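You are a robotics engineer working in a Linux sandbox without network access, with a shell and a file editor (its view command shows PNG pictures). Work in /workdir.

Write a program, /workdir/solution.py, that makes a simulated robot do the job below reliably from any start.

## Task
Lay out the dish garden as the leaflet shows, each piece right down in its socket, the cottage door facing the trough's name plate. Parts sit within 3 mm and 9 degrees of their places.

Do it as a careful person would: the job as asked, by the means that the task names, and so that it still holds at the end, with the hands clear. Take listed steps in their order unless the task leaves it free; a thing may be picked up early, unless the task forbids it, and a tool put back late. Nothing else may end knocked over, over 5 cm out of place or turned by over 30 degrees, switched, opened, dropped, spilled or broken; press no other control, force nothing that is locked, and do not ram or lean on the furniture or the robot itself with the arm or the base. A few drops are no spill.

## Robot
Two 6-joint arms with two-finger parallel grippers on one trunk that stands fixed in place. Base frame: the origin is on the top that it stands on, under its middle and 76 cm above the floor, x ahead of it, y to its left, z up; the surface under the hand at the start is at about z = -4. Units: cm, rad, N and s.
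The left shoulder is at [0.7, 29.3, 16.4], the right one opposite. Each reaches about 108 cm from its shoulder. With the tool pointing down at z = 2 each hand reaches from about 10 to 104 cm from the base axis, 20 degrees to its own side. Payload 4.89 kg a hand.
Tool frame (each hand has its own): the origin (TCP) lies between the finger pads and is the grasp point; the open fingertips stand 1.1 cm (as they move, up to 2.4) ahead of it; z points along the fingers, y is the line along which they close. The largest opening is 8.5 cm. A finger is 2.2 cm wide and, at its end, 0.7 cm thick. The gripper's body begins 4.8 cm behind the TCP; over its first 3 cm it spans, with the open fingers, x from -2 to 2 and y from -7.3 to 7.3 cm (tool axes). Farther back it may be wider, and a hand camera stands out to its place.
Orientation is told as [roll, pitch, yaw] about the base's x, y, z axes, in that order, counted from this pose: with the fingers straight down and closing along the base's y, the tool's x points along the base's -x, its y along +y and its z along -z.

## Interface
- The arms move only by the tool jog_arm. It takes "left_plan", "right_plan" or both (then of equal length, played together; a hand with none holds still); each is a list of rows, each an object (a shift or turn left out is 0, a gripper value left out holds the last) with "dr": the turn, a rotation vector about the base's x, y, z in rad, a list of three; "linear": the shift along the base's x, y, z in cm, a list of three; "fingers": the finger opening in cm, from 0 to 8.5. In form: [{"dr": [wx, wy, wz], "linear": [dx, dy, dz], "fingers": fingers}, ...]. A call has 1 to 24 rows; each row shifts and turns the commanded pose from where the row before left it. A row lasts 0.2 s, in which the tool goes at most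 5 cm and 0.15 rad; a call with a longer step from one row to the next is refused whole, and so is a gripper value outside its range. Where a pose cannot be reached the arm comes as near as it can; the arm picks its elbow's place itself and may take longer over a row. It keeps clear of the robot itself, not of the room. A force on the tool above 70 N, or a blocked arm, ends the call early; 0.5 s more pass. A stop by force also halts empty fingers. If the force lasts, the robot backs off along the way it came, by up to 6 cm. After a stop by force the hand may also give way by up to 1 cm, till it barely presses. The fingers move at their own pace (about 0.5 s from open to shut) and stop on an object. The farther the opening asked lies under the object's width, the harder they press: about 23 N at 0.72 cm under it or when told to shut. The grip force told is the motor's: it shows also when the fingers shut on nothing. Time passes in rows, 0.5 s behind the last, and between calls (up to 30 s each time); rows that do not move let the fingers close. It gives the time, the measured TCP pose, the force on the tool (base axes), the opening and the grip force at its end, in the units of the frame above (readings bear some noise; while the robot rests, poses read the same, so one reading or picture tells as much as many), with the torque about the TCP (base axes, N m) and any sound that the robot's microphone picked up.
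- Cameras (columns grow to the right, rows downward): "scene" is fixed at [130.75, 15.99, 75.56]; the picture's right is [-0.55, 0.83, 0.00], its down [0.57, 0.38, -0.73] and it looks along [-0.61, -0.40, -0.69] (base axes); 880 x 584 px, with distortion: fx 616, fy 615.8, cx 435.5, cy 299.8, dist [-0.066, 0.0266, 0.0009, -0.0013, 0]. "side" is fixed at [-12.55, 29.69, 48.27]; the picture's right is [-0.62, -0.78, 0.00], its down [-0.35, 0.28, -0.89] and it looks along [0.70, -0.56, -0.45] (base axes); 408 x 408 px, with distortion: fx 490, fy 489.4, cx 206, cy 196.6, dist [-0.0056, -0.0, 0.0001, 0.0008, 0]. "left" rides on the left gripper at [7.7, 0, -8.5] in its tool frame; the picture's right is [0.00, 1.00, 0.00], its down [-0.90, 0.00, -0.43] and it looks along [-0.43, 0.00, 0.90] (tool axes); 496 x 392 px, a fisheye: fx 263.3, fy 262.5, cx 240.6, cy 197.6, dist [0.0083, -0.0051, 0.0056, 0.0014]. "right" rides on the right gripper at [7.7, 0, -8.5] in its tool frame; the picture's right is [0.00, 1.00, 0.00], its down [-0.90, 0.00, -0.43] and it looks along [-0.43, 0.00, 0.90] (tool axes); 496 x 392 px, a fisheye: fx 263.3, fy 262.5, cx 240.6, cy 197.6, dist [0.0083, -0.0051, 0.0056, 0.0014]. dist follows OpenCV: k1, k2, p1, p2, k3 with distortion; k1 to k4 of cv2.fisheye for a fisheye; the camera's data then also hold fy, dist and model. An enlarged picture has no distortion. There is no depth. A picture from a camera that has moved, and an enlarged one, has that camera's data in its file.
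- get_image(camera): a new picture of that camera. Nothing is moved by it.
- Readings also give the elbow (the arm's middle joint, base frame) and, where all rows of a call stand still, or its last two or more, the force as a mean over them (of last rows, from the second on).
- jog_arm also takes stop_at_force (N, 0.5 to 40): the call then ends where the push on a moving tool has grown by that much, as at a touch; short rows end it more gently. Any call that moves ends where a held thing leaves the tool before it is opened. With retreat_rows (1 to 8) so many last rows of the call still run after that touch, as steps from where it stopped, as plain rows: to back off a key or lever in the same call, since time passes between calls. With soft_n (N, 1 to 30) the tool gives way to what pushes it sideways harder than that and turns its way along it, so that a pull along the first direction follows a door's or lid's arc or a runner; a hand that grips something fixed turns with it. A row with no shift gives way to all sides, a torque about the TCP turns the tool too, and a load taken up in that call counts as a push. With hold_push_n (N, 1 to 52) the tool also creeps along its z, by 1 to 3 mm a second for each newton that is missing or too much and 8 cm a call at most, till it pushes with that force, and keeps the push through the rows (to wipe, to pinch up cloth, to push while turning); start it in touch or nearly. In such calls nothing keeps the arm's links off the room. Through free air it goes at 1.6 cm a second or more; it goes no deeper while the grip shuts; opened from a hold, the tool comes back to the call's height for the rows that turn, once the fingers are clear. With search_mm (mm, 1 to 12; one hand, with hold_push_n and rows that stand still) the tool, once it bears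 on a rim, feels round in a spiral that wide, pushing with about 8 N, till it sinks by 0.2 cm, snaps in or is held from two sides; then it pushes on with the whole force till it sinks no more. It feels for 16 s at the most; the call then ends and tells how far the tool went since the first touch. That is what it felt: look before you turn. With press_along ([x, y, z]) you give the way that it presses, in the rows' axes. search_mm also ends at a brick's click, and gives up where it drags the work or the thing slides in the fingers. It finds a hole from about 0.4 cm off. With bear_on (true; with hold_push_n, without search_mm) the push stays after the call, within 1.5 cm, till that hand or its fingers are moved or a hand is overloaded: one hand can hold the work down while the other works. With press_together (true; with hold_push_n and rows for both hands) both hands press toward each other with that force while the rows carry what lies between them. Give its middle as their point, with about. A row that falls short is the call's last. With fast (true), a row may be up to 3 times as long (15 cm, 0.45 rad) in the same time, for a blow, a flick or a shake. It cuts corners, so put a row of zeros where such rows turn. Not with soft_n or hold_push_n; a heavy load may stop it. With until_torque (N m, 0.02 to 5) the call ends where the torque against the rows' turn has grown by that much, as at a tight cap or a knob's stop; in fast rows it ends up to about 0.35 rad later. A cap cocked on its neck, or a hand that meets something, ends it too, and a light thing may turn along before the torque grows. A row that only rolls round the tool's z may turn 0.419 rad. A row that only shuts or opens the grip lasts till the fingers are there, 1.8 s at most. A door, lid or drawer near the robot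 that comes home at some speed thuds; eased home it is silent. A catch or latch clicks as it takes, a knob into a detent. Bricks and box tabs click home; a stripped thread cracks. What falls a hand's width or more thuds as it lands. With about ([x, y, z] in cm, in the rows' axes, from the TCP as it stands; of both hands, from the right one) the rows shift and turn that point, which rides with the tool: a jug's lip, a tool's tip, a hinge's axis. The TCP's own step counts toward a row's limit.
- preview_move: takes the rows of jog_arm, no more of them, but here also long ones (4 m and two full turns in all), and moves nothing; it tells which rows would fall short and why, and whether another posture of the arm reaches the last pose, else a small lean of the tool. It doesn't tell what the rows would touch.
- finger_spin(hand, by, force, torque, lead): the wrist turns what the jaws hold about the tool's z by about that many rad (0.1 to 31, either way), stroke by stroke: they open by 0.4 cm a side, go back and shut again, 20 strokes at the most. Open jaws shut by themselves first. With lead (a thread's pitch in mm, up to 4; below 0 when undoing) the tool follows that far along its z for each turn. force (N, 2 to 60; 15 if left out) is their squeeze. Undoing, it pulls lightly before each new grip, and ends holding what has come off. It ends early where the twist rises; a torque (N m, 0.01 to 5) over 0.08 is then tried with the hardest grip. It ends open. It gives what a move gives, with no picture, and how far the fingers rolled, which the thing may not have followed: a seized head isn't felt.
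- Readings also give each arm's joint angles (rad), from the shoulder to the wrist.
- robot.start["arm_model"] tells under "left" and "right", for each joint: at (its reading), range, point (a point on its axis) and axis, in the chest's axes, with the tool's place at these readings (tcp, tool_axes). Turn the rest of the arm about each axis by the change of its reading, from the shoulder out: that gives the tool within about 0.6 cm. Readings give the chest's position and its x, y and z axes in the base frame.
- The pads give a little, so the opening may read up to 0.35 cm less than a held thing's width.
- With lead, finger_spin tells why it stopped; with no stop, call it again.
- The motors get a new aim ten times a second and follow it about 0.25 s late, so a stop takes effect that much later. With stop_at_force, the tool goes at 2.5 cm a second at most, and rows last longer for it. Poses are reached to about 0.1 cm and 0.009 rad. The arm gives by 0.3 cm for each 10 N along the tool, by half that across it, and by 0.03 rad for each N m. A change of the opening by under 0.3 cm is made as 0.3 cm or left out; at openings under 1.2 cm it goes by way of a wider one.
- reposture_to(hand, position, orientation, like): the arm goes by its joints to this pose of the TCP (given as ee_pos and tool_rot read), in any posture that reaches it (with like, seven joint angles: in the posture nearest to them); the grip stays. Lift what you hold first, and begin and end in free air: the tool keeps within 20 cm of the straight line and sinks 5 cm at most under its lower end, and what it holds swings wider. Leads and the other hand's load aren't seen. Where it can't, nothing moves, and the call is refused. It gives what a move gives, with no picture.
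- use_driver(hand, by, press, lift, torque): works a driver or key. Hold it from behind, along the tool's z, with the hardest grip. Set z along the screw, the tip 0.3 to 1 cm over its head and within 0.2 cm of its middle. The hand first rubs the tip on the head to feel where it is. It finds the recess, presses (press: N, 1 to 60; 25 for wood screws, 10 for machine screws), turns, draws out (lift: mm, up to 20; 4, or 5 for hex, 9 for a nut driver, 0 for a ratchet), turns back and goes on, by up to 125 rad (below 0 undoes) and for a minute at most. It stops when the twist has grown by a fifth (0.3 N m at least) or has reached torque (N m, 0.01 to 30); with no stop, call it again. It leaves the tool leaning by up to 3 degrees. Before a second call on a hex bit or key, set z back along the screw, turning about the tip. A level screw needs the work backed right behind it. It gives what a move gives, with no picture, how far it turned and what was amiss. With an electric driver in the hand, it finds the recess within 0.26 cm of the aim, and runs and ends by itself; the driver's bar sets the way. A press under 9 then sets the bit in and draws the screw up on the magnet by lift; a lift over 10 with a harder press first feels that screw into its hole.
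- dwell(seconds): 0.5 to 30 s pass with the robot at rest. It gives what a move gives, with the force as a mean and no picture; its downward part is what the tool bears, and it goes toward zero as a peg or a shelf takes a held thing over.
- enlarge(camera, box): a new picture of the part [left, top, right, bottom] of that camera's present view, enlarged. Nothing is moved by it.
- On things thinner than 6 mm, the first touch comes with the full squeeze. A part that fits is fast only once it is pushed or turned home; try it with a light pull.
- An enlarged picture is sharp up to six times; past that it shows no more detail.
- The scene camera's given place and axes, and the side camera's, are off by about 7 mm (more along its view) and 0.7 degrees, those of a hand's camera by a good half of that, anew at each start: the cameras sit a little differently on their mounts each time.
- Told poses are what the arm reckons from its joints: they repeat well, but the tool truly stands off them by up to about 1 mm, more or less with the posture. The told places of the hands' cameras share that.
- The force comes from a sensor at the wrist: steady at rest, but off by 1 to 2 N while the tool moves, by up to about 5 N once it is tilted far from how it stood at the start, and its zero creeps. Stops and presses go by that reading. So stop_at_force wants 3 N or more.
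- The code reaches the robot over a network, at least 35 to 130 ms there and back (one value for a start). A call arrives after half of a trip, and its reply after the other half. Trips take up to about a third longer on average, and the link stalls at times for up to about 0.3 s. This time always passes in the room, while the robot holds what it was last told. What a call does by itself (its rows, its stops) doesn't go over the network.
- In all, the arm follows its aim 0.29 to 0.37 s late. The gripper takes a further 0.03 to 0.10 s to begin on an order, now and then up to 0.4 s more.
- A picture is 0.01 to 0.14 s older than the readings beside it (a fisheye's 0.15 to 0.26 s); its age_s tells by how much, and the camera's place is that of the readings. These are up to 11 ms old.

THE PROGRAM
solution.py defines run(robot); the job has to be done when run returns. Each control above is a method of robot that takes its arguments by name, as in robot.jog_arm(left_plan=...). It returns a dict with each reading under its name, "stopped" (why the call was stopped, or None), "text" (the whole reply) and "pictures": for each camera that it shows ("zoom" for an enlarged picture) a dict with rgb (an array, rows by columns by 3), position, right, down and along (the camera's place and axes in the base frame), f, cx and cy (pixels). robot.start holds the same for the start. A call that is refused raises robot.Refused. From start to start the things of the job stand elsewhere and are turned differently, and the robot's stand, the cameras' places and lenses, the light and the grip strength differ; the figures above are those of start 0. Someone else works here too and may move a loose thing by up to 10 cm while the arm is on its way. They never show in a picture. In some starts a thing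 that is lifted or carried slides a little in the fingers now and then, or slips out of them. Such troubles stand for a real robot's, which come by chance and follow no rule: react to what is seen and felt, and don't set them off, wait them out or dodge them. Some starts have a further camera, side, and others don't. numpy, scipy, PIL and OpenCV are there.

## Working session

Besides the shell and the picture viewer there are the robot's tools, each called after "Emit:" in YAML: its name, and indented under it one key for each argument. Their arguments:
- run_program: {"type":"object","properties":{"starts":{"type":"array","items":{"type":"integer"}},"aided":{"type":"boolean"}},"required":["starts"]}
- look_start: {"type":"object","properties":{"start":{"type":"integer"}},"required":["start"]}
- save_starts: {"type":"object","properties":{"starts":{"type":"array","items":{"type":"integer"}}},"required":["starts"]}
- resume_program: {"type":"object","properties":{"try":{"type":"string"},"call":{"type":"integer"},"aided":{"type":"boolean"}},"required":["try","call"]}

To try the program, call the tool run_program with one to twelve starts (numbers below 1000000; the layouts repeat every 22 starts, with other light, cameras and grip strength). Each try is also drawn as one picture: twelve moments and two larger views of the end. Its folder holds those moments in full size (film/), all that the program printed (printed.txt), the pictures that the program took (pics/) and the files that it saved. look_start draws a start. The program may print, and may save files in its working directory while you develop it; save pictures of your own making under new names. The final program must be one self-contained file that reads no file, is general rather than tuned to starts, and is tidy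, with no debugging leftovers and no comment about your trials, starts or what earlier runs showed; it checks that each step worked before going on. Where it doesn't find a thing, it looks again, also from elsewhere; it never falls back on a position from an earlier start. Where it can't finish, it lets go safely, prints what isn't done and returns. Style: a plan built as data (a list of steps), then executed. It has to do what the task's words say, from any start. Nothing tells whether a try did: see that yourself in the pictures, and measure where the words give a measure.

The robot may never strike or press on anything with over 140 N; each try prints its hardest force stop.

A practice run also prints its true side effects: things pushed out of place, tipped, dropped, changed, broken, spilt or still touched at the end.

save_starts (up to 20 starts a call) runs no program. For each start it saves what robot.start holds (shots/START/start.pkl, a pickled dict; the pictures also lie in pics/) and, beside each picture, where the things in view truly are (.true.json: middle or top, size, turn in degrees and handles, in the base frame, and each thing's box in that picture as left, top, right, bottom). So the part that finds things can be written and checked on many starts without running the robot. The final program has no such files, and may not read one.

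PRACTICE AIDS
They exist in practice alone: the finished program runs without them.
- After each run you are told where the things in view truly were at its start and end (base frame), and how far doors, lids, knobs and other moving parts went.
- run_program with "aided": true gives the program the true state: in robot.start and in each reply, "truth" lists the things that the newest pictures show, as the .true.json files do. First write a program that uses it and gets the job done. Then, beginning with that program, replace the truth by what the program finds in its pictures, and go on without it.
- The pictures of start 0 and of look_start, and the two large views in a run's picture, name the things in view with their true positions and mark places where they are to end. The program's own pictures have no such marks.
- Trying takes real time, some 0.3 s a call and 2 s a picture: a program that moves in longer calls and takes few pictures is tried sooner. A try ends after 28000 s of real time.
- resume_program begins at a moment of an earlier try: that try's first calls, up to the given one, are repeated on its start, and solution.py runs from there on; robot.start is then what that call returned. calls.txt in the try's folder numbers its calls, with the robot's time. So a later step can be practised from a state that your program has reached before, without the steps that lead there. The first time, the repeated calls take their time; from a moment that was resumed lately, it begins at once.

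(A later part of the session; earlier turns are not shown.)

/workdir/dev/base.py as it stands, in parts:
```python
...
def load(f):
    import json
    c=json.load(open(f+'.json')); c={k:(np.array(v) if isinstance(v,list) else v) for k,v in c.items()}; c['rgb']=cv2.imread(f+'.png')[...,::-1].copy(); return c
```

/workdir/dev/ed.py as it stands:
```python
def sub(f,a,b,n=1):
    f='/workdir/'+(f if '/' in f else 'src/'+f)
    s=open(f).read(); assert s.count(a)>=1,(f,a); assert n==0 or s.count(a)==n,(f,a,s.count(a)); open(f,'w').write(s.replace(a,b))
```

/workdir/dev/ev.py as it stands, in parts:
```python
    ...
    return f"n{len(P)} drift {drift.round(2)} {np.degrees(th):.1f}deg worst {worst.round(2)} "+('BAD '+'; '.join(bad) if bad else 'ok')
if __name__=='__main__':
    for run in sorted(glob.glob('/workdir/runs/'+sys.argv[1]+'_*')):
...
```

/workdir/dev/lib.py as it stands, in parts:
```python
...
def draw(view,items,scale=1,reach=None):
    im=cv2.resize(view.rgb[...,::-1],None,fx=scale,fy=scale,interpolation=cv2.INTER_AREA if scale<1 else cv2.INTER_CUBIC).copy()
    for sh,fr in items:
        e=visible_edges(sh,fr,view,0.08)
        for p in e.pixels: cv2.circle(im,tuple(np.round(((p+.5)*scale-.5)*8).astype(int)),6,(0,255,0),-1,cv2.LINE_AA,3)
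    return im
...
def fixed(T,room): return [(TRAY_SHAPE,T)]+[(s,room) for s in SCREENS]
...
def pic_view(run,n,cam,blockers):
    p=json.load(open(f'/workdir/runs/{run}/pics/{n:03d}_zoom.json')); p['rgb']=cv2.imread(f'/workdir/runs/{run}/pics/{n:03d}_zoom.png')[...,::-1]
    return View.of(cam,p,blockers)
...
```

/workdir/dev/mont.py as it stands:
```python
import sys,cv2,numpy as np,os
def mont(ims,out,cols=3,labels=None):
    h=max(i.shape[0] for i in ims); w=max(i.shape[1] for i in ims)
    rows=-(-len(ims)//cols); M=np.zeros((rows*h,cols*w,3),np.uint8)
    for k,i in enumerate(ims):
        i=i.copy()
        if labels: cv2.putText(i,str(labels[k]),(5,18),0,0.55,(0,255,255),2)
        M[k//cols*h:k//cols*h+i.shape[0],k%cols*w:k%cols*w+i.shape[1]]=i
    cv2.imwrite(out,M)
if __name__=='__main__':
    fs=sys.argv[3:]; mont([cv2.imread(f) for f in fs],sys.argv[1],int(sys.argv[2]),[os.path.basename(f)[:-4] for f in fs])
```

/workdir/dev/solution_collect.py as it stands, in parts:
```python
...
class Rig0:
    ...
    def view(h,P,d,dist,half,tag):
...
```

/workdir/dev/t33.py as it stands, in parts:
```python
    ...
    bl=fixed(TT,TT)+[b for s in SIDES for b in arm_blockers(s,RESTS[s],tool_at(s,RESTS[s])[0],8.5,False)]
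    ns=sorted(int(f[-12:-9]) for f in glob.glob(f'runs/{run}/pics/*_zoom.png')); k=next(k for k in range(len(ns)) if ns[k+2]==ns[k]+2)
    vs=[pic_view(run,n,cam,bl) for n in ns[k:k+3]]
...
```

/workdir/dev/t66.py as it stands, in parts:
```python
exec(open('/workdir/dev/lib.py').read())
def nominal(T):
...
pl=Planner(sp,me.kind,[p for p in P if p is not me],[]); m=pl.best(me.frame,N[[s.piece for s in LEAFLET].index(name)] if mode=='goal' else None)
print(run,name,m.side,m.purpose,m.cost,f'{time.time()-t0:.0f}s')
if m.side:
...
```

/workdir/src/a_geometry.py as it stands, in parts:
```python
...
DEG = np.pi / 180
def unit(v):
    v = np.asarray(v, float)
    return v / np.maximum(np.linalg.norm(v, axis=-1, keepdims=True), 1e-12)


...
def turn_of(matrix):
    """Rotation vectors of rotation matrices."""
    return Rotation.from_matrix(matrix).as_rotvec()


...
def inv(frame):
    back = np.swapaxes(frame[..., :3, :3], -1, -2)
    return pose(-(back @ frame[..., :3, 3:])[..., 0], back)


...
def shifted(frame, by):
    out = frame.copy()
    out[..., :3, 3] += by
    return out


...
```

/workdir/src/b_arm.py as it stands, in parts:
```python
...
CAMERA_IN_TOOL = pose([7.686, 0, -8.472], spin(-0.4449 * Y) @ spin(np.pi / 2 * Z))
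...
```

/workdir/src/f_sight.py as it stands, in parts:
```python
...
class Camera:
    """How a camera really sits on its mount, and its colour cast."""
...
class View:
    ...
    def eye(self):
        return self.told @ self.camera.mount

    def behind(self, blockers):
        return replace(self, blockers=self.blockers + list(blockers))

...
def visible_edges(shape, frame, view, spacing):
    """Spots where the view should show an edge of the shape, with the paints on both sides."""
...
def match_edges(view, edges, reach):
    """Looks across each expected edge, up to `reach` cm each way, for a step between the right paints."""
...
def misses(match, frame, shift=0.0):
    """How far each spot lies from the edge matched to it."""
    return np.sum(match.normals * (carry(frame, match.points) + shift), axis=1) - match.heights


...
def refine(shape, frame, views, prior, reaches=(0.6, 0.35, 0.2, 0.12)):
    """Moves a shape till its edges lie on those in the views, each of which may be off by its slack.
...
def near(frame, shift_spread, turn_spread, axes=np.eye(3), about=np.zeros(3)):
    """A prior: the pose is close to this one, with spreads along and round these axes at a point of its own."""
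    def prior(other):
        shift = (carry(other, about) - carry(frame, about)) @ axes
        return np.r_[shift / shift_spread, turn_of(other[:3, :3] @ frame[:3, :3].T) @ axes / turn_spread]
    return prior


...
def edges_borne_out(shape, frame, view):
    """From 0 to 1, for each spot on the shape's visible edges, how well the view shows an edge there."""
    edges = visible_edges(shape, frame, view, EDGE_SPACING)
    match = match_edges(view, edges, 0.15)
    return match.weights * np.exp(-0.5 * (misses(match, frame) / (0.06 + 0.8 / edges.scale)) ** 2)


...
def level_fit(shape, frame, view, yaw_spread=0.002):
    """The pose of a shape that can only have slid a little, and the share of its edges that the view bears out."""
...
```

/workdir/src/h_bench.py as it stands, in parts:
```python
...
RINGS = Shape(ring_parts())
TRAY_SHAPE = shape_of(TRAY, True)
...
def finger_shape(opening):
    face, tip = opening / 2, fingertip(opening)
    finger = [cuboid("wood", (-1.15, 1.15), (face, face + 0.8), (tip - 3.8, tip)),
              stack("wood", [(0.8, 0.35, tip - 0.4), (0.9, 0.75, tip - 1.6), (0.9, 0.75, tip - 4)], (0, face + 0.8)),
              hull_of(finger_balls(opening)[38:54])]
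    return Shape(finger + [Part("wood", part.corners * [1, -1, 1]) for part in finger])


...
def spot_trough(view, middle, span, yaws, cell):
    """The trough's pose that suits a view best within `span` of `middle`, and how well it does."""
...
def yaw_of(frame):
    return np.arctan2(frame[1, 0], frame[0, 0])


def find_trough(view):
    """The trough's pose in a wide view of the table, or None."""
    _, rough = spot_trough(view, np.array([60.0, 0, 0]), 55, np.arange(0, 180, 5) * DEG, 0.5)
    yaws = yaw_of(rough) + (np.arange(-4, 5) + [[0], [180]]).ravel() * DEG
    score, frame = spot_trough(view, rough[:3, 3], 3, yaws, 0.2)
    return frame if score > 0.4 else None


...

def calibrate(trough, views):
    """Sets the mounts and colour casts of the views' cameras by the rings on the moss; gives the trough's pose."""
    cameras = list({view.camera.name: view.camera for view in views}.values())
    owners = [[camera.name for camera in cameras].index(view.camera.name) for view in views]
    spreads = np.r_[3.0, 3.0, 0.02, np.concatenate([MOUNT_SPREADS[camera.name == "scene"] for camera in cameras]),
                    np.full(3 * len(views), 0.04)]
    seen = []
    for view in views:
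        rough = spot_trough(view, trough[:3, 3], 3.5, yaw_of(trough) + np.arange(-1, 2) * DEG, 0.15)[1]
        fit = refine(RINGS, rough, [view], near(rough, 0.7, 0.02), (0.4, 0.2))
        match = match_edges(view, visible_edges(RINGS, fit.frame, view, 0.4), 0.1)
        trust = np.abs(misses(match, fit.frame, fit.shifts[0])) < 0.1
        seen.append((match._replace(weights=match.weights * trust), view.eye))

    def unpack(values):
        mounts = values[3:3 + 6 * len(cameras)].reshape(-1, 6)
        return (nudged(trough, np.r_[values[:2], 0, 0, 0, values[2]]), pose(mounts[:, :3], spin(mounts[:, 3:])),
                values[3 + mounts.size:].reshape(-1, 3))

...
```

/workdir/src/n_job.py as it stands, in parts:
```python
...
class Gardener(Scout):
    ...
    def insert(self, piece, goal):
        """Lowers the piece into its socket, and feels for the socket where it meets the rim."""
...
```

```bash
cd /workdir && cat src/f_sight.py
```

```text
# ---------------------------------------------------------------- pictures and fitting shapes to them

@dataclass
class Camera:
    """How a camera really sits on its mount, and its colour cast."""
    name: str
    mount: np.ndarray = field(default_factory=lambda: np.eye(4))
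    cast: np.ndarray = field(default_factory=lambda: np.zeros(3, np.float32))


@dataclass
class View:
    """An undistorted picture, with the place of its camera, which may be off by about `slack`.

    Its blockers are the things that may hide others in it. A wary view doesn't trust what is seen
    against a blocker either, unless that is plain.
    """
    camera: Camera
    rgb: np.ndarray
    told: np.ndarray
    focal: float
    centre: np.ndarray
    blockers: list
    slack: float
    wary: bool = False

    @classmethod
    def of(cls, camera, picture, blockers=()):
        axes = Rotation.from_matrix(np.column_stack([picture[key] for key in ("right", "down", "along")]))
        return cls(camera, np.ascontiguousarray(picture["rgb"]), pose(picture["position"], axes.as_matrix()),
                   float(picture["f"]), np.array([picture["cx"], picture["cy"]], float) - 0.5, list(blockers),
                   0.06 if camera.name in SIDES else 0.2)

    @property
    def eye(self):
        return self.told @ self.camera.mount

    def behind(self, blockers):
        return replace(self, blockers=self.blockers + list(blockers))

    def project(self, points):
        """Pixels and depths of points."""
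        local = carry(inv(self.eye), points)
        depth = np.maximum(local[..., 2], 1e-3)
        return local[..., :2] / depth[..., None] * self.focal + self.centre, depth

    def rays(self, pixels):
        flat = (np.asarray(pixels, float) - self.centre) / self.focal
        return unit(np.concatenate([flat, np.ones(flat.shape[:-1] + (1,))], axis=-1)) @ self.eye[:3, :3].T

    def holds(self, pixels, border=2):
        return np.all((pixels > border) & (pixels < np.array(self.rgb.shape[1::-1]) - 1 - border), axis=-1)

    def sample(self, pixels, blur=0.0):
        """The picture at a grid of pixels, smoothed over about `blur` pixels."""
        size = 2 * int(blur / 2) + 1
        rgb = cv2.blur(self.rgb, (size, size)) if size > 1 else self.rgb
        pixels = pixels.astype(np.float32)
        return cv2.remap(rgb, pixels[..., 0], pixels[..., 1], cv2.INTER_LINEAR,
                         borderMode=cv2.BORDER_REPLICATE).astype(np.float32)

    def colours(self, rgb):
        return colours_of(rgb) - self.camera.cast

    def open_range(self, points):
        """How far the view reaches toward each point before a blocker ends it; 0 outside the picture."""
        flat, eye = points.reshape(-1, 3), self.eye[:3, 3]
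        ranges, rays = np.where(self.holds(self.project(flat)[0]), np.inf, 0), unit(flat - eye)
        for shape, frame in self.blockers:
            middle = carry(frame, shape.middle) - eye
            close = np.flatnonzero((ranges > 0) & (middle @ middle - (rays @ middle) ** 2 < (shape.radius + 0.3) ** 2))
            for batch in np.array_split(close, -(-len(close) // 4000)) if len(close) else ():
                depth, _ = shape.cast(carry(inv(frame), eye), rays[batch] @ frame[:3, :3], swell=0.06)
                if self.wary and not shape.plain:
                    depth[np.isfinite(depth)] = 0
                ranges[batch] = np.minimum(ranges[batch], depth)
        return ranges.reshape(points.shape[:-1])

    def shows(self, points):
        return self.open_range(points) > np.linalg.norm(points - self.eye[:3, 3], axis=-1) - 0.2

    def sharpness(self, point):
        """Pixels to a cm at a point."""
        return self.focal / self.project(point)[1]


Edges = namedtuple("Edges", "points pixels normals paints scale")
# An edge found in a picture is a plane through the camera, in which a point of the shape should lie.
Match = namedtuple("Match", "points normals heights weights")


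def visible_edges(shape, frame, view, spacing):
    """Spots where the view should show an edge of the shape, with the paints on both sides."""
    eye = carry(inv(frame), view.eye[:3, 3])
    points, tangents = shape.outline(eye, spacing)
    ranges, rays = np.linalg.norm(points - eye, axis=1), unit(points - eye)
    across = np.cross(rays, tangents)
    keep = (np.linalg.norm(across, axis=1) > 0.25) & view.shows(carry(frame, points))
    keep[keep] = shape.cast(eye, rays[keep], swell=-0.02)[0] > ranges[keep] - 0.05
    points, tangents, across = points[keep], tangents[keep], unit(across[keep])
    sides = []
    for sign in (-1, 1):
        rays = unit(points + sign * 0.04 * across - eye)
        reach, parts = shape.cast(eye, rays)
        reach = np.minimum(reach, 1e3)
        sides.append((shape.paints[parts], reach, shape.normals(eye + reach[:, None] * rays, parts)))
    (paint_a, reach_a, normal_a), (paint_b, reach_b, normal_b) = sides
    crease = (np.abs(reach_a - reach_b) > 0.5) | (np.sum(normal_a * normal_b, axis=1) < 0.85)
    real = ((paint_a != paint_b) | (paint_a != NOTHING) & crease) & (paint_a != LEAVES) & (paint_b != LEAVES)
    pixels, depths = view.project(carry(frame, points))
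    normals = unit((view.project(carry(frame, points + 0.01 * tangents))[0] - pixels)[:, ::-1] * [1, -1])
    normals *= np.sign(np.sum(normals * (view.project(carry(frame, points + 0.01 * across))[0] - pixels), axis=1))[:, None]
    found = Edges(points, pixels, normals, np.column_stack([paint_a, paint_b]), view.focal / depths)
    return Edges(*(values[real] for values in found))


def fitting_paints(paints, before, after):
    """How well the colours on both sides of possible edges suit the paints expected there."""
    fit = 1.0
    for own, other, colours in ((paints[:, :1], paints[:, 1:], before), (paints[:, 1:], paints[:, :1], after)):
        like = likeness(colours, np.where(own == NOTHING, other, own))
        fit = fit * np.where(own == NOTHING, 1 - 0.6 * like, 0.2 + 0.8 * like)
    return fit


def match_edges(view, edges, reach):
    """Looks across each expected edge, up to `reach` cm each way, for a step between the right paints."""
    count, side = 12, 3
    if not len(edges.points):
        return Match(edges.points, edges.points, np.zeros(0), np.zeros(0))
    step = np.maximum(reach * edges.scale / count, 0.8)
    offsets = np.arange(-count - side, count + side + 1) * step[:, None]
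    lines = edges.pixels[:, None] + offsets[..., None] * edges.normals[:, None]
    along = np.maximum(0.035 * edges.scale, 1.0)[:, None] * edges.normals[:, ::-1] * [1, -1]
    rgb = sum(view.sample(lines + k * along[:, None]) for k in (-1, 0, 1)) / 3
    ahead, behind = rgb[:, side + 1:1 - side], rgb[:, side - 1:-1 - side]
    change = 2 * (ahead - behind) / (ahead + behind + 4 * SHADE_FLOOR)
    light = change.mean(-1, keepdims=True)
    strength = np.sqrt(light[..., 0] ** 2 + 3 * np.sum((change - light) ** 2, -1))
    colours = view.colours(rgb)
    score = strength / (strength + 0.15) * fitting_paints(edges.paints, colours[:, :-2 * side], colours[:, 2 * side:])
    score *= np.exp(-0.5 * (offsets[:, side:-side] / (0.8 * reach * edges.scale[:, None] + 1)) ** 2)
    peak = (strength[:, 1:-1] >= strength[:, :-2]) & (strength[:, 1:-1] >= strength[:, 2:])
    best = 1 + np.argmax(score[:, 1:-1] * peak, axis=1)
    rows = np.arange(len(best))
    low, top, high = (strength[rows, best + k] for k in (-1, 0, 1))
    offset = (best - count + np.clip((high - low) / (2 * (2 * top - low - high) + 1e-6), -0.5, 0.5)) * step
    weights = np.clip(score[rows, best] * peak[rows, best - 1] / 0.3, 0, 1) * (top > 0.04)
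    found = edges.pixels + offset[:, None] * edges.normals
    normals = unit(np.cross(view.rays(found - along), view.rays(found + along)))
    return Match(edges.points, normals, normals @ view.eye[:3, 3], weights)


def misses(match, frame, shift=0.0):
    """How far each spot lies from the edge matched to it."""
    return np.sum(match.normals * (carry(frame, match.points) + shift), axis=1) - match.heights


Fit = namedtuple("Fit", "frame shifts")
EDGE_SPACING, EDGE_NOISE = 0.2, 0.07


def refine(shape, frame, views, prior, reaches=(0.6, 0.35, 0.2, 0.12)):
    """Moves a shape till its edges lie on those in the views, each of which may be off by its slack.

    `prior` gives, for a pose, a vector of how unlikely it is, in standard deviations.
    """
    shifts = np.zeros((len(views), 3))
    slacks = np.repeat([view.slack for view in views], 3)
    size = 6 + 3 * len(views)
    for reach in reaches:
        matches = [match_edges(view, visible_edges(shape, shifted(frame, shift), view, EDGE_SPACING), reach)
                   for view, shift in zip(views, shifts)]
        for _ in range(3):
            doubt = prior(frame)
            slopes = np.zeros((len(doubt), size))
            slopes[:, :6] = np.array([prior(nudged(frame, twist)) - doubt for twist in 1e-4 * np.eye(6)]).T / 1e-4
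            normal = slopes.T @ slopes + np.diag(np.r_[np.full(6, 0.1), slacks ** -2.0])
            pull = slopes.T @ doubt + np.r_[np.zeros(6), shifts.ravel() / slacks ** 2]
            for index, match in enumerate(matches):
                miss = misses(match, frame, shifts[index])
                slopes = np.zeros((len(miss), size))
                slopes[:, :3] = slopes[:, 6 + 3 * index:9 + 3 * index] = match.normals
                slopes[:, 3:6] = np.cross(match.points @ frame[:3, :3].T, match.normals)
                weighted = slopes.T * match.weights / (1 + (3 * miss / reach) ** 2) / (EDGE_NOISE + reach / 4) ** 2
                normal, pull = normal + weighted @ slopes, pull + weighted @ miss
            step = -np.linalg.solve(normal, pull)
            frame, shifts = nudged(frame, step[:6]), shifts + step[6:].reshape(-1, 3)
    return Fit(frame, shifts)


def near(frame, shift_spread, turn_spread, axes=np.eye(3), about=np.zeros(3)):
    """A prior: the pose is close to this one, with spreads along and round these axes at a point of its own."""
    def prior(other):
        shift = (carry(other, about) - carry(frame, about)) @ axes
        return np.r_[shift / shift_spread, turn_of(other[:3, :3] @ frame[:3, :3].T) @ axes / turn_spread]
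    return prior


POT_IN_LEAVES = 0.3


class Patch:
    """A small square of a view, taken across the line of sight to a spot."""

    def __init__(self, view, spot, half, cell):
        self.spot, self.cell, self.eye = spot, cell, view.eye[:3, 3]
        self.sight, self.range = unit(spot - self.eye), np.linalg.norm(spot - self.eye)
        right = unit(np.cross(view.eye[:3, 1], self.sight))
        self.axes = np.array([right, np.cross(self.sight, right)])
        points = self.grid(half)
        self.colours = view.colours(view.sample(view.project(points)[0], cell * view.sharpness(spot)))
        self.open_range = view.open_range(points)
        self.shown = np.float32(self.open_range > self.range - 2.0)
        self.maps = {}

    def grid(self, half):
        steps = np.arange(-int(half / self.cell), int(half / self.cell) + 1) * self.cell
        return self.spot + np.stack(np.meshgrid(steps, steps), axis=-1) @ self.axes

    def cells(self, points):
        """Column and row offsets from the middle cell at which points are seen."""
        rays = points - self.eye
        return rays @ self.axes.T * (self.range / (rays @ self.sight))[..., None] / self.cell

    def like(self, paint):
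        if paint not in self.maps:
            self.maps[paint] = np.float32(likeness(self.colours, paint))
        return self.maps[paint]

    def paints(self, shape, rotation):
        """The depths and paints that a shape would show with its middle at the spot."""
        rays = unit(self.grid(shape.radius + 0.5) - self.eye)
        depths, parts = shape.cast(shape.middle + (self.eye - self.spot) @ rotation, rays.reshape(-1, 3) @ rotation)
        return depths.reshape(rays.shape[:2]), shape.paints[parts].reshape(rays.shape[:2])

    def sketch(self, shape, rotation):
        """Those depths, the cells of leaves, and for each paint its cells and the ones just outside beside them."""
        depths, paints = self.paints(shape, rotation)
        kernel = np.ones((2 * int(0.45 / self.cell) + 1,) * 2, np.uint8)
        leaves = paints == LEAVES
        outside = (cv2.dilate(np.uint8(leaves), kernel, iterations=2) == 0) & (paints == NOTHING)
        areas = [(paint, paints == paint) for paint in np.unique(paints[paints > LEAVES])]
        return depths, leaves, [(paint, own, (cv2.dilate(np.uint8(own), kernel) > 0) & outside) for paint, own in areas]

    def misplaced(self, shape):
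        """For each cell, how much more of a pot's paint it shows than leaves would."""
        return self.like(shape.mark) - POT_IN_LEAVES

    def scores(self, shape, rotation):
        """For each place of the shape's middle: how well its paints agree, and what share of it is in sight."""
        depths, leaves, areas = self.sketch(shape, rotation)
        inside = sum((own for _, own, _ in areas), np.zeros(depths.shape, np.float32))
        shown = cv2.matchTemplate(self.shown, inside, cv2.TM_CCORR)
        if leaves.any():
            shown += np.maximum(cv2.matchTemplate(self.misplaced(shape) * self.shown, np.float32(leaves), cv2.TM_CCORR), 0)
        agreed = sum(cv2.matchTemplate(self.like(paint) * self.shown, np.float32(own) - around, cv2.TM_CCORR)
                     for paint, own, around in areas)
        return agreed / np.maximum(shown, 0.3 * inside.sum() + 1), np.minimum(shown / (inside.sum() + 1), 1)


def edges_borne_out(shape, frame, view):
    """From 0 to 1, for each spot on the shape's visible edges, how well the view shows an edge there."""
    edges = visible_edges(shape, frame, view, EDGE_SPACING)
    match = match_edges(view, edges, 0.15)
    return match.weights * np.exp(-0.5 * (misses(match, frame) / (0.06 + 0.8 / edges.scale)) ** 2)


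def agreement(shape, frame, view):
    """From 0 to 1, how well a view bears out the paints and edges of a shape; and how much that view counts."""
    middle = carry(frame, shape.middle)
    patch = Patch(view, middle, shape.radius + 0.5, 0.12)
    depths, leaves, areas = patch.sketch(shape, frame[:3, :3])
    shown, behind = patch.open_range > depths - 0.2, patch.open_range > patch.range + 1.0
    painted = sum(np.sum(own & shown) for _, own, _ in areas)
    seen = painted + max(patch.misplaced(shape)[leaves & shown].sum(), 0)
    if seen < 20:
        return 0.0, 0.0
    paints = sum(patch.like(paint)[own & shown].sum() - 0.5 * patch.like(paint)[around & behind].sum()
                 for paint, own, around in areas)
    close = edges_borne_out(shape, frame, view)
    share = seen / np.isfinite(depths).sum()
    agreed = (max(paints, 0) + painted * close.sum() / max(len(close), 1)) / (2 * seen)
    return agreed, share * min(np.sqrt(view.sharpness(middle) / 40), 1)


def quality(shape, fit, views):
    """The agreement of all views together; it sinks where they hardly show the shape."""
    agreed, counts = np.array([agreement(shape, shifted(fit.frame, shift), view)
                               for view, shift in zip(views, fit.shifts)]).T
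    strain = max(np.linalg.norm(shift) / max(view.slack, 0.06) for view, shift in zip(views, fit.shifts))
    return agreed @ counts / max(counts.sum(), 0.3) - 0.02 * max(strain - 3, 0)


def level_fit(shape, frame, view, yaw_spread=0.002):
    """The pose of a shape that can only have slid a little, and the share of its edges that the view bears out."""
    prior = near(frame, np.array([0.4, 0.4, 0.04]), np.array([0.002, 0.002, yaw_spread]))
    best = frame, 0.0
    for start in 0.5 * np.array([0 * X, X, Y, -X, -Y]):
        fitted = refine(shape, shifted(frame, start), [replace(view, slack=0.01)], prior, (0.35, 0.2, 0.1)).frame
        close = edges_borne_out(shape, fitted, view)
        if (share := close.sum() / max(len(close), 25)) > best[1] + 0.08:
            best = fitted, share
        if share > 0.75:
            break
    return best


def displacement(view, shape, frame, in_front):
    """How far to the side a view shows a shape from where that is; nothing if it hardly shows the shape."""
    blockers = [blocker for blocker in view.blockers if blocker[0] is not shape] + in_front
    fitted, share = level_fit(shape, frame, replace(view, blockers=blockers))
    REG.append((view.camera.name[0], round(float(share), 2), (fitted - frame)[:2, 3].round(2).tolist()))  #DBG
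    return (fitted - frame)[:3, 3] * (share > 0.3)


def registered(view, shape, frame, in_front):
    """The view moved sideways, so that it shows a shape where that is known to be."""
    offset = displacement(view, shape, frame, in_front)
    return replace(view, told=shifted(view.told, -offset), slack=0.04) if offset.any() else view


REG = []  #DBG


def fit_about(shape, frame, views, axes, spreads, wide_spreads):
    """The pose and quality of a shape that should be within the spreads of this pose, along and round these axes.

    A pose within the wide spreads is taken only where it suits the views clearly better.
    """
    def fitted(start, spreads, reaches):
        prior = near(frame, np.array(spreads[:3]), np.array(spreads[3:]), axes, shape.middle)
        fit = refine(shape, start, views, prior, reaches)
        return fit.frame, quality(shape, fit, views), np.sum(prior(fit.frame) ** 2)

    close = fitted(frame, spreads, (0.4, 0.2, 0.12))
    middle = pose(carry(frame, shape.middle))
    twists = [np.zeros(6)] + [size * wide_spreads[k] * np.eye(6)[k] for k in range(6) if wide_spreads[k] > 0.12
                              for size in ((-1.5, 1.5) if close[1] > 0.6 else (-3, -1.5, 1.5, 3))]
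    starts = [nudged(middle, np.r_[axes @ twist[:3], axes @ twist[3:]]) @ inv(middle) @ frame for twist in twists]
    wide = max((fitted(start, wide_spreads, (0.5, 0.3, 0.2, 0.12)) for start in starts), key=lambda fit: fit[1] - 0.005 * fit[2])
    return (wide if wide[1] - 0.005 * wide[2] > close[1] + 0.06 else close)[:2]
```

```bash
cd /workdir && ls runs/024_start69/pics | head -30; cat > dev/t67.py <<'E'
exec(open('/workdir/dev/lib.py').read())
def cal_views(run):
    ns=sorted(int(f[-12:-9]) for f in glob.glob(f'runs/{run}/pics/*_zoom.png'))[:12]
    cams={n:Camera(n) for n in ('scene','left','right')}; out=[]; seen_scene=0
    for n in ns:
        p=json.load(open(f'runs/{run}/pics/{n:03d}_zoom.json'))
        name='scene' if p['position'][2]>65 and p['position'][0]>115 else ('left' if seen_scene<2 else 'right')
        if name=='scene':
            seen_scene+=1
            if seen_scene==3: break
        out.append(pic_view(run,n,cams[name],[]))
    return out,cams
def with_blockers(vs,T):
    for v in vs:
        v.blockers=fixed(T,T)+([(finger_shape(8.5),v.told@inv(CAMERA_IN_TOOL))] if v.camera.name!='scene' else [])
def report(T,vs):
    for v in vs:
        f,s=level_fit(RINGS,T,v,0.02); print('   ',v.camera.name,'share %.2f'%s,(f-T)[:3,3],'yaw %.2f'%((yaw_of(f)-yaw_of(T))/DEG),'here %.2f'%edges_borne_out(RINGS,T,v).mean())
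if __name__=='__main__':
  for run in sys.argv[1:]:
    vs,cams=cal_views(run); T=find_trough(vs[0]); vs=vs[1:]; with_blockers(vs,T)
    for part in (vs[:5],vs,vs,vs):
        T=calibrate(T,part); print(run,T[:2,3],'yaw %.2f'%(yaw_of(T)/DEG),[(n,c.mount[:3,3],turn_of(c.mount[:3,:3])/DEG) for n,c in cams.items()]); report(T,part)
E
python dev/t67.py 024_start69
```

```text
000_left.json
000_left.png
000_right.json
000_right.png
000_scene.json
000_scene.png
000_side.json
000_side.png
001_zoom.json
001_zoom.png
003_zoom.json
003_zoom.png
006_zoom.json
006_zoom.png
008_zoom.json
008_zoom.png
011_zoom.json
011_zoom.png
013_zoom.json
013_zoom.png
022_zoom.json
022_zoom.png
025_zoom.json
025_zoom.png
027_zoom.json
027_zoom.png
030_zoom.json
030_zoom.png
034_zoom.json
034_zoom.png
024_start69 [ 74.76 -24.41] yaw -0.18 [('scene', array([ 0.58, -0.45,  0.14]), array([ 0.3 ,  0.03, -0.02])), ('left', array([ 0.25, -0.14,  0.28]), array([-0.08,  0.01, -0.35])), ('right', array([0., 0., 0.]), array([0., 0., 0.]))]
    left share 0.95 [ 0.04 -0.02 -0.02] yaw -0.01 here 0.93
    left share 0.93 [-0.02  0.03  0.04] yaw 0.02 here 0.92
    left share 0.91 [ 0.   -0.02 -0.01] yaw 0.03 here 0.90
    left share 0.96 [-0.02  0.01  0.01] yaw -0.03 here 0.95
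    scene share 0.93 [-0.01 -0.   -0.02] yaw -0.03 here 0.93
024_start69 [ 74.73 -24.05] yaw -0.46 [('scene', array([ 0.73, -0.28, -0.04]), array([0.33, 0.15, 0.2 ])), ('left', array([0.3 , 0.15, 0.23]), array([ 0.04, -0.03, -0.11])), ('right', array([ 0.16, -0.32, -0.33]), array([-0.22, -0.18, -0.14]))]
    left share 0.95 [ 0.04 -0.08 -0.01] yaw -0.01 here 0.85
    left share 0.93 [-0.03 -0.06  0.04] yaw 0.03 here 0.83
    left share 0.90 [ 0.19 -0.18  0.1 ] yaw 0.08 here 0.36
    left share 0.96 [-0.22 -0.18  0.05] yaw -0.02 here 0.39
    scene share 0.94 [ 0. -0. -0.] yaw 0.00 here 0.93
    right share 0.56 [-0.01 -0.25 -0.07] yaw 0.22 here 0.55
    right share 0.64 [-0.29 -0.23 -0.06] yaw 0.06 here 0.49
    right share 0.62 [-0.08  0.08 -0.12] yaw 0.01 here 0.44
    right share 0.64 [-0.03  0.1  -0.13] yaw 0.10 here 0.45
024_start69 [ 74.72 -24.21] yaw -0.33 [('scene', array([ 0.73, -0.34,  0.03]), array([0.33, 0.07, 0.1 ])), ('left', array([0.3 , 0.02, 0.24]), array([-0.02, -0.01, -0.22])), ('right', array([ 0.02, -0.47, -0.66]), array([-0.22, -0.07, -0.11]))]
    left share 0.95 [ 0.05 -0.05 -0.01] yaw -0.01 here 0.89
    left share 0.93 [-0.02 -0.02  0.05] yaw 0.03 here 0.89
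    left share 0.91 [ 0.12 -0.1   0.05] yaw 0.06 here 0.65
    left share 0.96 [-0.12 -0.11  0.04] yaw -0.03 here 0.68
    scene share 0.94 [ 0. -0. -0.] yaw 0.00 here 0.93
    right share 0.82 [ 0.14 -0.12 -0.2 ] yaw 0.03 here 0.69
    right share 0.87 [-0.   -0.2  -0.21] yaw 0.03 here 0.76
    right share 0.85 [-0.07  0.07 -0.21] yaw 0.08 here 0.71
    right share 0.83 [-0.08  0.06 -0.19] yaw 0.02 here 0.63
024_start69 [ 74.77 -24.32] yaw -0.23 [('scene', array([ 0.72, -0.36,  0.04]), array([ 0.33, -0.  ,  0.03])), ('left', array([ 0.25, -0.07,  0.27]), array([-0.06,  0.01, -0.31])), ('right', array([-0.06, -0.36, -0.93]), array([-0.04, -0.08, -0.19]))]
    left share 0.95 [ 0.03 -0.03 -0.02] yaw -0.01 here 0.92
    left share 0.93 [-0.03  0.    0.04] yaw 0.02 here 0.91
    left share 0.90 [ 0.04 -0.07  0.02] yaw 0.04 here 0.83
    left share 0.96 [-0.08 -0.02  0.02] yaw -0.03 here 0.88
    scene share 0.94 [ 0. -0. -0.] yaw 0.00 here 0.93
    right share 0.83 [ 0.13 -0.05 -0.09] yaw -0.10 here 0.77
    right share 0.95 [ 0.04 -0.06 -0.07] yaw -0.09 here 0.93
    right share 0.88 [-0.03  0.08 -0.06] yaw 0.06 here 0.81
    right share 0.91 [-0.08  0.04 -0.11] yaw -0.01 here 0.78
```

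```bash
cd /workdir && python - <<'E'
import sys; sys.path.insert(0,'dev')
from ed import sub
sub('h_bench.py','''def calibrate(trough, views):
''','''def ring_match(trough, view):
    """The edges of the rings on the moss, as found in a view whose camera may be off by a cm or two."""
    rough = spot_trough(view, trough[:3, 3], 3.5, yaw_of(trough) + np.arange(-1, 2) * DEG, 0.15)[1]
    starts = [shifted(rough, depth * unit(rough[:3, 3] - view.eye[:3, 3])) for depth in (0, -1.1, 1.1)]
    fits = [refine(RINGS, start, [view], near(start, 0.7, 0.02), (0.4, 0.3, 0.2, 0.12)) for start in starts]
    frame = max((shifted(fit.frame, fit.shifts[0]) for fit in fits), key=lambda frame: edges_borne_out(RINGS, frame, view).sum())
    match = match_edges(view, visible_edges(RINGS, frame, view, 0.4), 0.1)
    return match._replace(weights=match.weights * (np.abs(misses(match, frame)) < 0.1))


def calibrate(trough, views):
''')
s=open('src/h_bench.py').read()
a=s.index("    seen = []\n    for view in views:"); b=s.index("    def unpack(values)")
s=s[:a]+"    seen = [(ring_match(trough, view), view.eye) for view in views]\n\n"+s[b:]
open('src/h_bench.py','w').write(s)
E
cat > dev/t68.py <<'E'
import sys; a=sys.argv[1:]; sys.argv=sys.argv[:1]; __name__='x'
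exec(open('/workdir/dev/t67.py').read())
for run in [r[5:] for t in a for r in sorted(glob.glob(f'runs/{t}*'))]:
    vs,cams=cal_views(run); T=find_trough(vs[0]); vs=vs[1:]; with_blockers(vs,T); t0=time.time(); out=[]
    for part in (vs[:5],vs,vs):
        old={n:c.mount.copy() for n,c in cams.items()}; T=calibrate(T,part)
        if len(part)>5:
            e=T[:2,3]-O[:2]; e-=np.round(e/5)*5
            out.append(f"{e} {yaw_of(T)/DEG:.2f} min here {min(edges_borne_out(RINGS,T,v).mean() for v in part):.2f} R {cams['right'].mount[:3,3]}")
    print(run,len(vs),*out,f'{time.time()-t0:.0f}s',sep=' | ',flush=True)
E
(python dev/t68.py 020 > dev/o1.txt 2>&1 &); python dev/t68.py 024; sleep 10; cat dev/o1.txt
```

```text
024_start67 | 9 | [0.08 0.02] 0.19 min here 0.79 R [ 0.33 -0.01 -0.26] | [0.07 0.02] 0.16 min here 0.83 R [ 0.31  0.05 -0.3 ] | 9s
024_start69 | 9 | [-0.18  0.28] -0.68 min here 0.30 R [ 0.13 -0.43 -0.15] | [-0.13  0.11] -0.38 min here 0.50 R [ 0.02 -0.6  -0.48] | 8s
024_start70 | 11 | [ 0.06 -0.26] -0.10 min here 0.03 R [0. 0. 0.] | [ 0.11 -0.2 ] -0.18 min here 0.04 R [0. 0. 0.] | 9s
024_start72 | 11 | [0.31 0.12] -0.31 min here 0.14 R [0. 0. 0.] | [0.34 0.11] -0.35 min here 0.14 R [0. 0. 0.] | 9s
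024_start73 | 11 | [-0.05  0.06] 0.76 min here 0.24 R [0. 0. 0.] | [-0.06  0.05] 0.85 min here 0.23 R [0. 0. 0.] | 8s
024_start75 | 9 | [-0.1  -0.07] -0.13 min here 0.80 R [-0.06  0.09  0.25] | [-0.1  -0.07] -0.13 min here 0.80 R [-0.05  0.09  0.25] | 8s
024_start76 | 9 | [-0.11  0.05] -0.13 min here 0.79 R [ 0.24 -0.28 -0.3 ] | [-0.12  0.01] -0.11 min here 0.80 R [ 0.17 -0.19 -0.33] | 8s
024_start77 | 9 | [-0.03 -0.  ] 0.06 min here 0.75 R [ 0.22 -0.16  0.72] | [-0.03 -0.  ] 0.06 min here 0.75 R [ 0.22 -0.16  0.72] | 8s
024_start78 | 11 | [-0.17 -0.06] -0.45 min here 0.20 R [0. 0. 0.] | [-0.18 -0.06] -0.42 min here 0.20 R [0. 0. 0.] | 8s
024_start81 | 9 | [-0.02  0.12] 0.09 min here 0.88 R [ 0.19 -0.02  0.16] | [-0.02  0.12] 0.09 min here 0.88 R [ 0.19 -0.02  0.16] | 8s
024_start84 | 9 | [-0.08 -0.01] 0.03 min here 0.78 R [-0.24 -0.19 -0.12] | [-0.07 -0.02] 0.05 min here 0.82 R [-0.24 -0.16 -0.15] | 8s
024_start85 | 9 | [-0.08  0.01] -0.07 min here 0.85 R [ 0.19 -0.08 -0.49] | [-0.06 -0.  ] -0.03 min here 0.87 R [ 0.05  0.05 -0.7 ] | 7s
020_start46 | 9 | [ 0.01 -0.03] -0.18 min here 0.87 R [-0.06  0.14  0.7 ] | [ 0.01 -0.02] -0.19 min here 0.87 R [-0.05  0.14  0.71] | 9s
020_start48 | 9 | [-0.05 -0.02] -0.27 min here 0.78 R [-0.04 -0.15  0.44] | [-0.05 -0.02] -0.28 min here 0.78 R [-0.04 -0.15  0.44] | 8s
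020_start50 | 9 | [ 0.14 -0.12] 0.10 min here 0.85 R [-0.05  0.01 -0.09] | [ 0.14 -0.11] 0.13 min here 0.85 R [-0.07  0.02 -0.11] | 8s
020_start53 | 11 | [-0.   -0.08] 0.19 min here 0.57 R [0. 0. 0.] | [ 0.   -0.08] 0.20 min here 0.58 R [0. 0. 0.] | 9s
020_start54 | 11 | [0.16 0.22] -0.27 min here 0.24 R [0. 0. 0.] | [0.16 0.22] -0.20 min here 0.24 R [0. 0. 0.] | 9s
020_start55 | 9 | [ 0.04 -0.09] -0.02 min here 0.75 R [-0.12  0.13 -0.16] | [ 0.02 -0.07] -0.08 min here 0.79 R [-0.17  0.2  -0.26] | 8s
020_start57 | 9 | [-0.04 -0.05] -0.01 min here 0.73 R [0.17 0.11 0.21] | [-0.03 -0.05] -0.02 min here 0.74 R [0.08 0.14 0.18] | 8s
020_start59 | 11 | [-0.02  0.13] -0.22 min here 0.37 R [0. 0. 0.] | [0.01 0.14] -0.30 min here 0.34 R [0. 0. 0.] | 9s
020_start60 | 9 | [0.03 0.01] 0.01 min here 0.76 R [-0.27  0.32 -0.32] | [0.03 0.  ] -0.04 min here 0.74 R [-0.33  0.39 -0.4 ] | 8s
020_start62 | 9 | [-0.06  0.05] 0.17 min here 0.81 R [ 0.25 -0.13 -0.21] | [-0.06  0.05] 0.10 min here 0.81 R [ 0.23 -0.12 -0.22] | 8s
020_start63 | 9 | [ 0.03 -0.02] -0.03 min here 0.80 R [ 0.04 -0.16  0.21] | [ 0.03 -0.03] -0.00 min here 0.80 R [ 0.02 -0.16  0.21] | 8s
020_start64 | 11 | [ 0.   -0.01] -0.76 min here 0.27 R [0. 0. 0.] | [-0.04 -0.01] -0.77 min here 0.28 R [0. 0. 0.] | 8s/workdir/dev/t68.py:9: RuntimeWarning: Mean of empty slice.
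  out.append(f"{e} {yaw_of(T)/DEG:.2f} min here {min(edges_borne_out(RINGS,T,v).mean() for v in part):.2f} R {cams['right'].mount[:3,3]}")
numpy/_core/_methods.py:144: RuntimeWarning: invalid value encountered in scalar divide
  ret = ret.dtype.type(ret / rcount)
```

```bash
cd /workdir && sed -i "s/name='scene' if p\['position'\]\[2\]>65 and p\['position'\]\[0\]>115 else/name='scene' if p['position'][2]>60 and abs(p['position'][1]-16)<15 and p['position'][0]>105 else/" dev/t67.py && for r in 024_start70 024_start69; do python - <<E
import json,glob
for f in sorted(glob.glob('runs/$r/pics/*_zoom.json'))[:12]:
    p=json.load(open(f)); print(f[-13:-10],[round(x,1) for x in p['position']],round(p['f']),[k for k in p if k not in('position','right','down','along','f','cx','cy')])
E
done
cat > dev/t69.py <<'E'
import sys; a=sys.argv[1:]; sys.argv=sys.argv[:1]; __name__='x'
exec(open('/workdir/dev/t67.py').read())
vs,cams=cal_views(a[0]); T=find_trough(vs[0]); vs=vs[1:]; with_blockers(vs,T); T=calibrate(T,vs[:5]); ims=[]
for view in vs[5:]:
    rough = spot_trough(view, T[:3, 3], 3.5, yaw_of(T) + np.arange(-1, 2) * DEG, 0.15)[1]
    print('rough',(rough-T)[:3,3])
    for depth in (0,-1.1,1.1,-2,2):
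        start=shifted(rough, depth * unit(rough[:3, 3] - view.eye[:3, 3]))
        fit=refine(RINGS, start, [view], near(start, 0.7, 0.02), (0.4, 0.3, 0.2, 0.12)); f=shifted(fit.frame,fit.shifts[0])
        print('   ',depth,(f-T)[:3,3],turn_of(f[:3,:3]@T[:3,:3].T)/DEG,'%.2f'%edges_borne_out(RINGS,f,view).mean(), 'cam', (inv(view.told)@T@inv(f)@view.told)[:3,3])
        if depth==0: ims.append(cv2.resize(draw(view,[(RINGS,f)]),(800,632)))
cv2.imwrite('v/c.jpg',np.vstack([np.hstack(ims[:2]),np.hstack(ims[2:4])]))
E
python dev/t69.py 024_start69
```

```text
001 [16.6, 11.1, 92.0] 561 ['age_s']
003 [67.0, -21.5, 31.0] 322 ['age_s']
006 [73.8, -4.6, 24.9] 335 ['age_s']
008 [54.1, -24.1, 24.9] 310 ['age_s']
011 [86.3, -12.5, 27.0] 301 ['age_s']
015 [16.6, 11.1, 92.0] 1816 ['age_s']
023 [57.8, -14.7, 25.4] 210 ['age_s']
026 [71.1, -7.4, 27.0] 296 ['age_s']
028 [84.7, -22.3, 30.4] 291 ['age_s']
031 [70.9, -23.2, 31.8] 292 ['age_s']
035 [16.6, 11.1, 92.0] 1942 ['age_s']
036 [16.6, 11.1, 92.0] 968 ['age_s']
001 [125.7, 10.4, 75.6] 490 ['age_s']
003 [69.0, -21.2, 31.0] 322 ['age_s']
006 [76.0, -4.5, 25.1] 356 ['age_s']
008 [56.1, -23.7, 24.8] 314 ['age_s']
011 [83.5, -16.2, 30.1] 298 ['age_s']
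013 [125.7, 10.4, 75.6] 1588 ['age_s']
022 [57.9, -14.7, 25.2] 209 ['age_s']
025 [70.9, -7.7, 26.8] 291 ['age_s']
027 [84.7, -22.5, 30.1] 292 ['age_s']
030 [70.8, -23.4, 31.5] 291 ['age_s']
034 [125.7, 10.4, 75.6] 1688 ['age_s']
035 [125.7, 10.4, 75.6] 1769 ['age_s']
rough [-0.65  0.7   0.  ]
    0 [-0.21  0.58  0.03] [ 2.67 -1.13  0.29] 0.51 cam [-0.78 -0.53  0.42]
    -1.1 [-0.28  1.14  1.  ] [-0.04  0.1  -0.81] 0.42 cam [ 1.48 -0.2   0.86]
    1.1 [-0.08  0.38 -0.89] [-0.  0. -1.] 0.59 cam [ 0.53 -0.29 -0.94]
    -2 [-1.5   1.17  1.23] [ 1.84  0.77 -0.65] 0.42 cam [ 0.62 -0.76  1.88]
    2 [ 0.39  0.13 -1.61] [ 0.  0. -1.] nan cam [ 0.27  0.05 -1.73]
rough [-0.65  0.55  0.  ]
    0 [-0.33  0.5   0.06] [ 2.65  0.39 -0.54] 0.63 cam [-0.78  0.09  0.76]
    -1.1 [0.01 1.12 0.8 ] [ 1.03 -0.05 -0.58] 0.42 cam [ 0.52 -0.21  1.16]
    1.1 [-0.54 -0.02 -0.94] [-0.  0. -1.] 0.79 cam [ 0.13 -0.12 -0.95]
    -2 [-0.99  1.35  1.29] [ 4.61  0.17 -0.42] 0.49 cam [-1.25 -0.92  2.33]
    2 [-0.44 -0.48 -1.7 ] [ 0.  0. -1.] nan cam [-0.15  0.22 -1.74]
rough [-0.05  0.85  0.  ]
    0 [-0.05  0.85 -0.  ] [-0.  0. -0.] 0.59 cam [ 0.17 -0.75 -0.36]
    -1.1 [0.26 0.89 0.93] [-0.4  -0.17  0.2 ] 0.36 cam [ 0.45 -1.36  0.4 ]
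    1.1 [-0.4   0.81 -1.04] [0. 0. 0.] nan cam [-0.17 -0.35 -1.33]
    -2 [0.32 1.06 1.39] [3.97 0.96 0.14] 0.40 cam [0.53 0.39 1.7 ]
    2 [-0.68  0.78 -1.9 ] [0. 0. 0.] nan cam [-0.45 -0.02 -2.11]
rough [0.1 0.7 0. ]
    0 [ 0.1  0.7 -0. ] [ 0. -0. -1.] 0.46 cam [-0.47 -0.57 -0.23]
    -1.1 [-0.02  0.71  0.97] [ 0.31 -0.42 -0.86] 0.32 cam [-0.8  -0.39  0.71]
    1.1 [ 0.24  0.69 -1.09] [ 0.  0. -1.] nan cam [-0.11 -0.47 -1.26]
    -2 [0.01 0.85 0.61] [ 6.73 -2.03  0.24] 0.46 cam [1.06 2.47 1.51]
    2 [ 0.35  0.68 -1.98] [ 0.  0. -1.] nan cam [ 0.18 -0.38 -2.11]/workdir/dev/t69.py:10: RuntimeWarning: Mean of empty slice.
  print('   ',depth,(f-T)[:3,3],turn_of(f[:3,:3]@T[:3,:3].T)/DEG,'%.2f'%edges_borne_out(RINGS,f,view).mean(), 'cam', (inv(view.told)@T@inv(f)@view.told)[:3,3])
numpy/_core/_methods.py:144: RuntimeWarning: invalid value encountered in scalar divide
  ret = ret.dtype.type(ret / rcount)
```

```bash
cd /workdir && sed -i "s/name='scene' if p\['position'\]\[2\]>60 and abs(p\['position'\]\[1\]-16)<15 and p\['position'\]\[0\]>105 else/name='scene' if p['position'][2]>55 else/" dev/t67.py && python - <<'E'
import sys; sys.path.insert(0,'dev')
from ed import sub
sub('h_bench.py','''    rough = spot_trough(view, trough[:3, 3], 3.5, yaw_of(trough) + np.arange(-1, 2) * DEG, 0.15)[1]
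    starts''','''    view = view.without(TRAY_SHAPE)
    rough = spot_trough(view, trough[:3, 3], 3.5, yaw_of(trough) + np.arange(-1, 2) * DEG, 0.15)[1]
    starts''')
sub('f_sight.py','''    def project(self, points):
''','''    def without(self, shape):
        return replace(self, blockers=[blocker for blocker in self.blockers if blocker[0] is not shape])

    def project(self, points):
''')
sub('f_sight.py','''    blockers = [blocker for blocker in view.blockers if blocker[0] is not shape] + in_front
    fitted, share = level_fit(shape, frame, replace(view, blockers=blockers))
''','''    fitted, share = level_fit(shape, frame, view.without(shape).behind(in_front))
''')
E
(python dev/t68.py 020 > dev/o1.txt 2>&1 &); python dev/t68.py 024; sleep 10; cat dev/o1.txt
```

```text
024_start67 | 9 | [0.07 0.02] 0.16 min here 0.83 R [ 0.31  0.05 -0.3 ] | [0.07 0.02] 0.15 min here 0.83 R [ 0.31  0.05 -0.3 ] | 12s
024_start69 | 9 | [-0.01 -0.06] -0.18 min here 0.78 R [-0.03 -0.3  -1.07] | [-0.01 -0.06] -0.18 min here 0.78 R [-0.03 -0.29 -1.07] | 10s
024_start70 | 9 | [ 0.03 -0.03] 0.05 min here 0.78 R [-0.56  0.    0.88] | [ 0.03 -0.03] 0.05 min here 0.78 R [-0.56  0.    0.88] | 10s
024_start72 | 9 | [ 0.02 -0.06] -0.08 min here 0.88 R [-0.51 -0.18  0.4 ] | [ 0.02 -0.06] -0.08 min here 0.89 R [-0.51 -0.18  0.4 ] | 10s
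024_start73 | 9 | [0.04 0.08] 0.03 min here 0.87 R [ 0.49 -0.17 -0.2 ] | [0.04 0.08] 0.03 min here 0.87 R [ 0.5  -0.17 -0.2 ] | 10s
024_start75 | 9 | [-0.1  -0.07] -0.13 min here 0.80 R [-0.06  0.09  0.25] | [-0.1  -0.07] -0.13 min here 0.80 R [-0.06  0.09  0.26] | 11s
024_start76 | 9 | [-0.12  0.01] -0.13 min here 0.80 R [ 0.18 -0.19 -0.34] | [-0.12  0.01] -0.12 min here 0.80 R [ 0.17 -0.2  -0.34] | 11s
024_start77 | 9 | [-0.03 -0.  ] 0.06 min here 0.75 R [ 0.22 -0.16  0.72] | [-0.03 -0.  ] 0.06 min here 0.75 R [ 0.22 -0.16  0.72] | 11s
024_start78 | 9 | [-0.03 -0.06] -0.14 min here 0.80 R [-0.35  0.06  0.02] | [-0.03 -0.07] -0.11 min here 0.79 R [-0.34  0.06  0.02] | 11s
024_start81 | 9 | [-0.02  0.12] 0.09 min here 0.88 R [ 0.19 -0.02  0.16] | [-0.02  0.12] 0.09 min here 0.88 R [ 0.19 -0.02  0.16] | 11s
024_start84 | 9 | [-0.07 -0.02] 0.06 min here 0.82 R [-0.24 -0.16 -0.14] | [-0.07 -0.02] 0.06 min here 0.82 R [-0.24 -0.16 -0.14] | 12s
024_start85 | 9 | [-0.06  0.  ] -0.03 min here 0.87 R [ 0.04  0.03 -0.7 ] | [-0.06  0.  ] -0.03 min here 0.87 R [ 0.04  0.03 -0.7 ] | 11s
020_start46 | 9 | [ 0.01 -0.02] -0.19 min here 0.87 R [-0.05  0.14  0.71] | [ 0.01 -0.02] -0.19 min here 0.87 R [-0.05  0.14  0.71] | 12s
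020_start48 | 9 | [-0.05 -0.01] -0.28 min here 0.78 R [-0.08 -0.24  0.41] | [-0.05 -0.01] -0.26 min here 0.78 R [-0.06 -0.2   0.43] | 10s
020_start50 | 9 | [ 0.13 -0.11] 0.13 min here 0.85 R [-0.08  0.02 -0.11] | [ 0.14 -0.11] 0.13 min here 0.85 R [-0.08  0.02 -0.11] | 10s
020_start53 | 9 | [-0.01 -0.01] 0.02 min here 0.82 R [-0.46  0.04  0.21] | [-0.01 -0.01] 0.02 min here 0.82 R [-0.46  0.04  0.21] | 10s
020_start54 | 9 | [-0.04  0.03] 0.09 min here 0.74 R [ 0.36 -0.07  0.35] | [-0.04  0.03] 0.10 min here 0.74 R [ 0.36 -0.07  0.35] | 10s
020_start55 | 9 | [ 0.02 -0.07] -0.09 min here 0.81 R [-0.22  0.17 -0.27] | [ 0.02 -0.07] -0.09 min here 0.81 R [-0.21  0.17 -0.27] | 10s
020_start57 | 9 | [-0.03 -0.05] -0.04 min here 0.73 R [0.09 0.14 0.18] | [-0.03 -0.05] 0.01 min here 0.73 R [0.07 0.13 0.17] | 11s
020_start59 | 9 | [0.   0.05] -0.06 min here 0.80 R [-0.27  0.01  0.23] | [0.   0.05] -0.06 min here 0.80 R [-0.27  0.01  0.23] | 11s
020_start60 | 9 | [ 0.03 -0.  ] -0.05 min here 0.74 R [-0.33  0.41 -0.4 ] | [ 0.03 -0.  ] -0.05 min here 0.74 R [-0.33  0.41 -0.4 ] | 10s
020_start62 | 9 | [-0.06  0.05] 0.10 min here 0.81 R [ 0.23 -0.12 -0.22] | [-0.06  0.05] 0.10 min here 0.81 R [ 0.23 -0.12 -0.22] | 11s
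020_start63 | 9 | [ 0.03 -0.02] -0.03 min here 0.80 R [ 0.04 -0.16  0.21] | [ 0.03 -0.02] -0.03 min here 0.80 R [ 0.03 -0.16  0.22] | 11s
020_start64 | 9 | [-0.03 -0.05] -0.13 min here 0.73 R [ 0.64 -0.06 -0.35] | [-0.03 -0.05] -0.13 min here 0.73 R [ 0.64 -0.06 -0.35] | 11s
```

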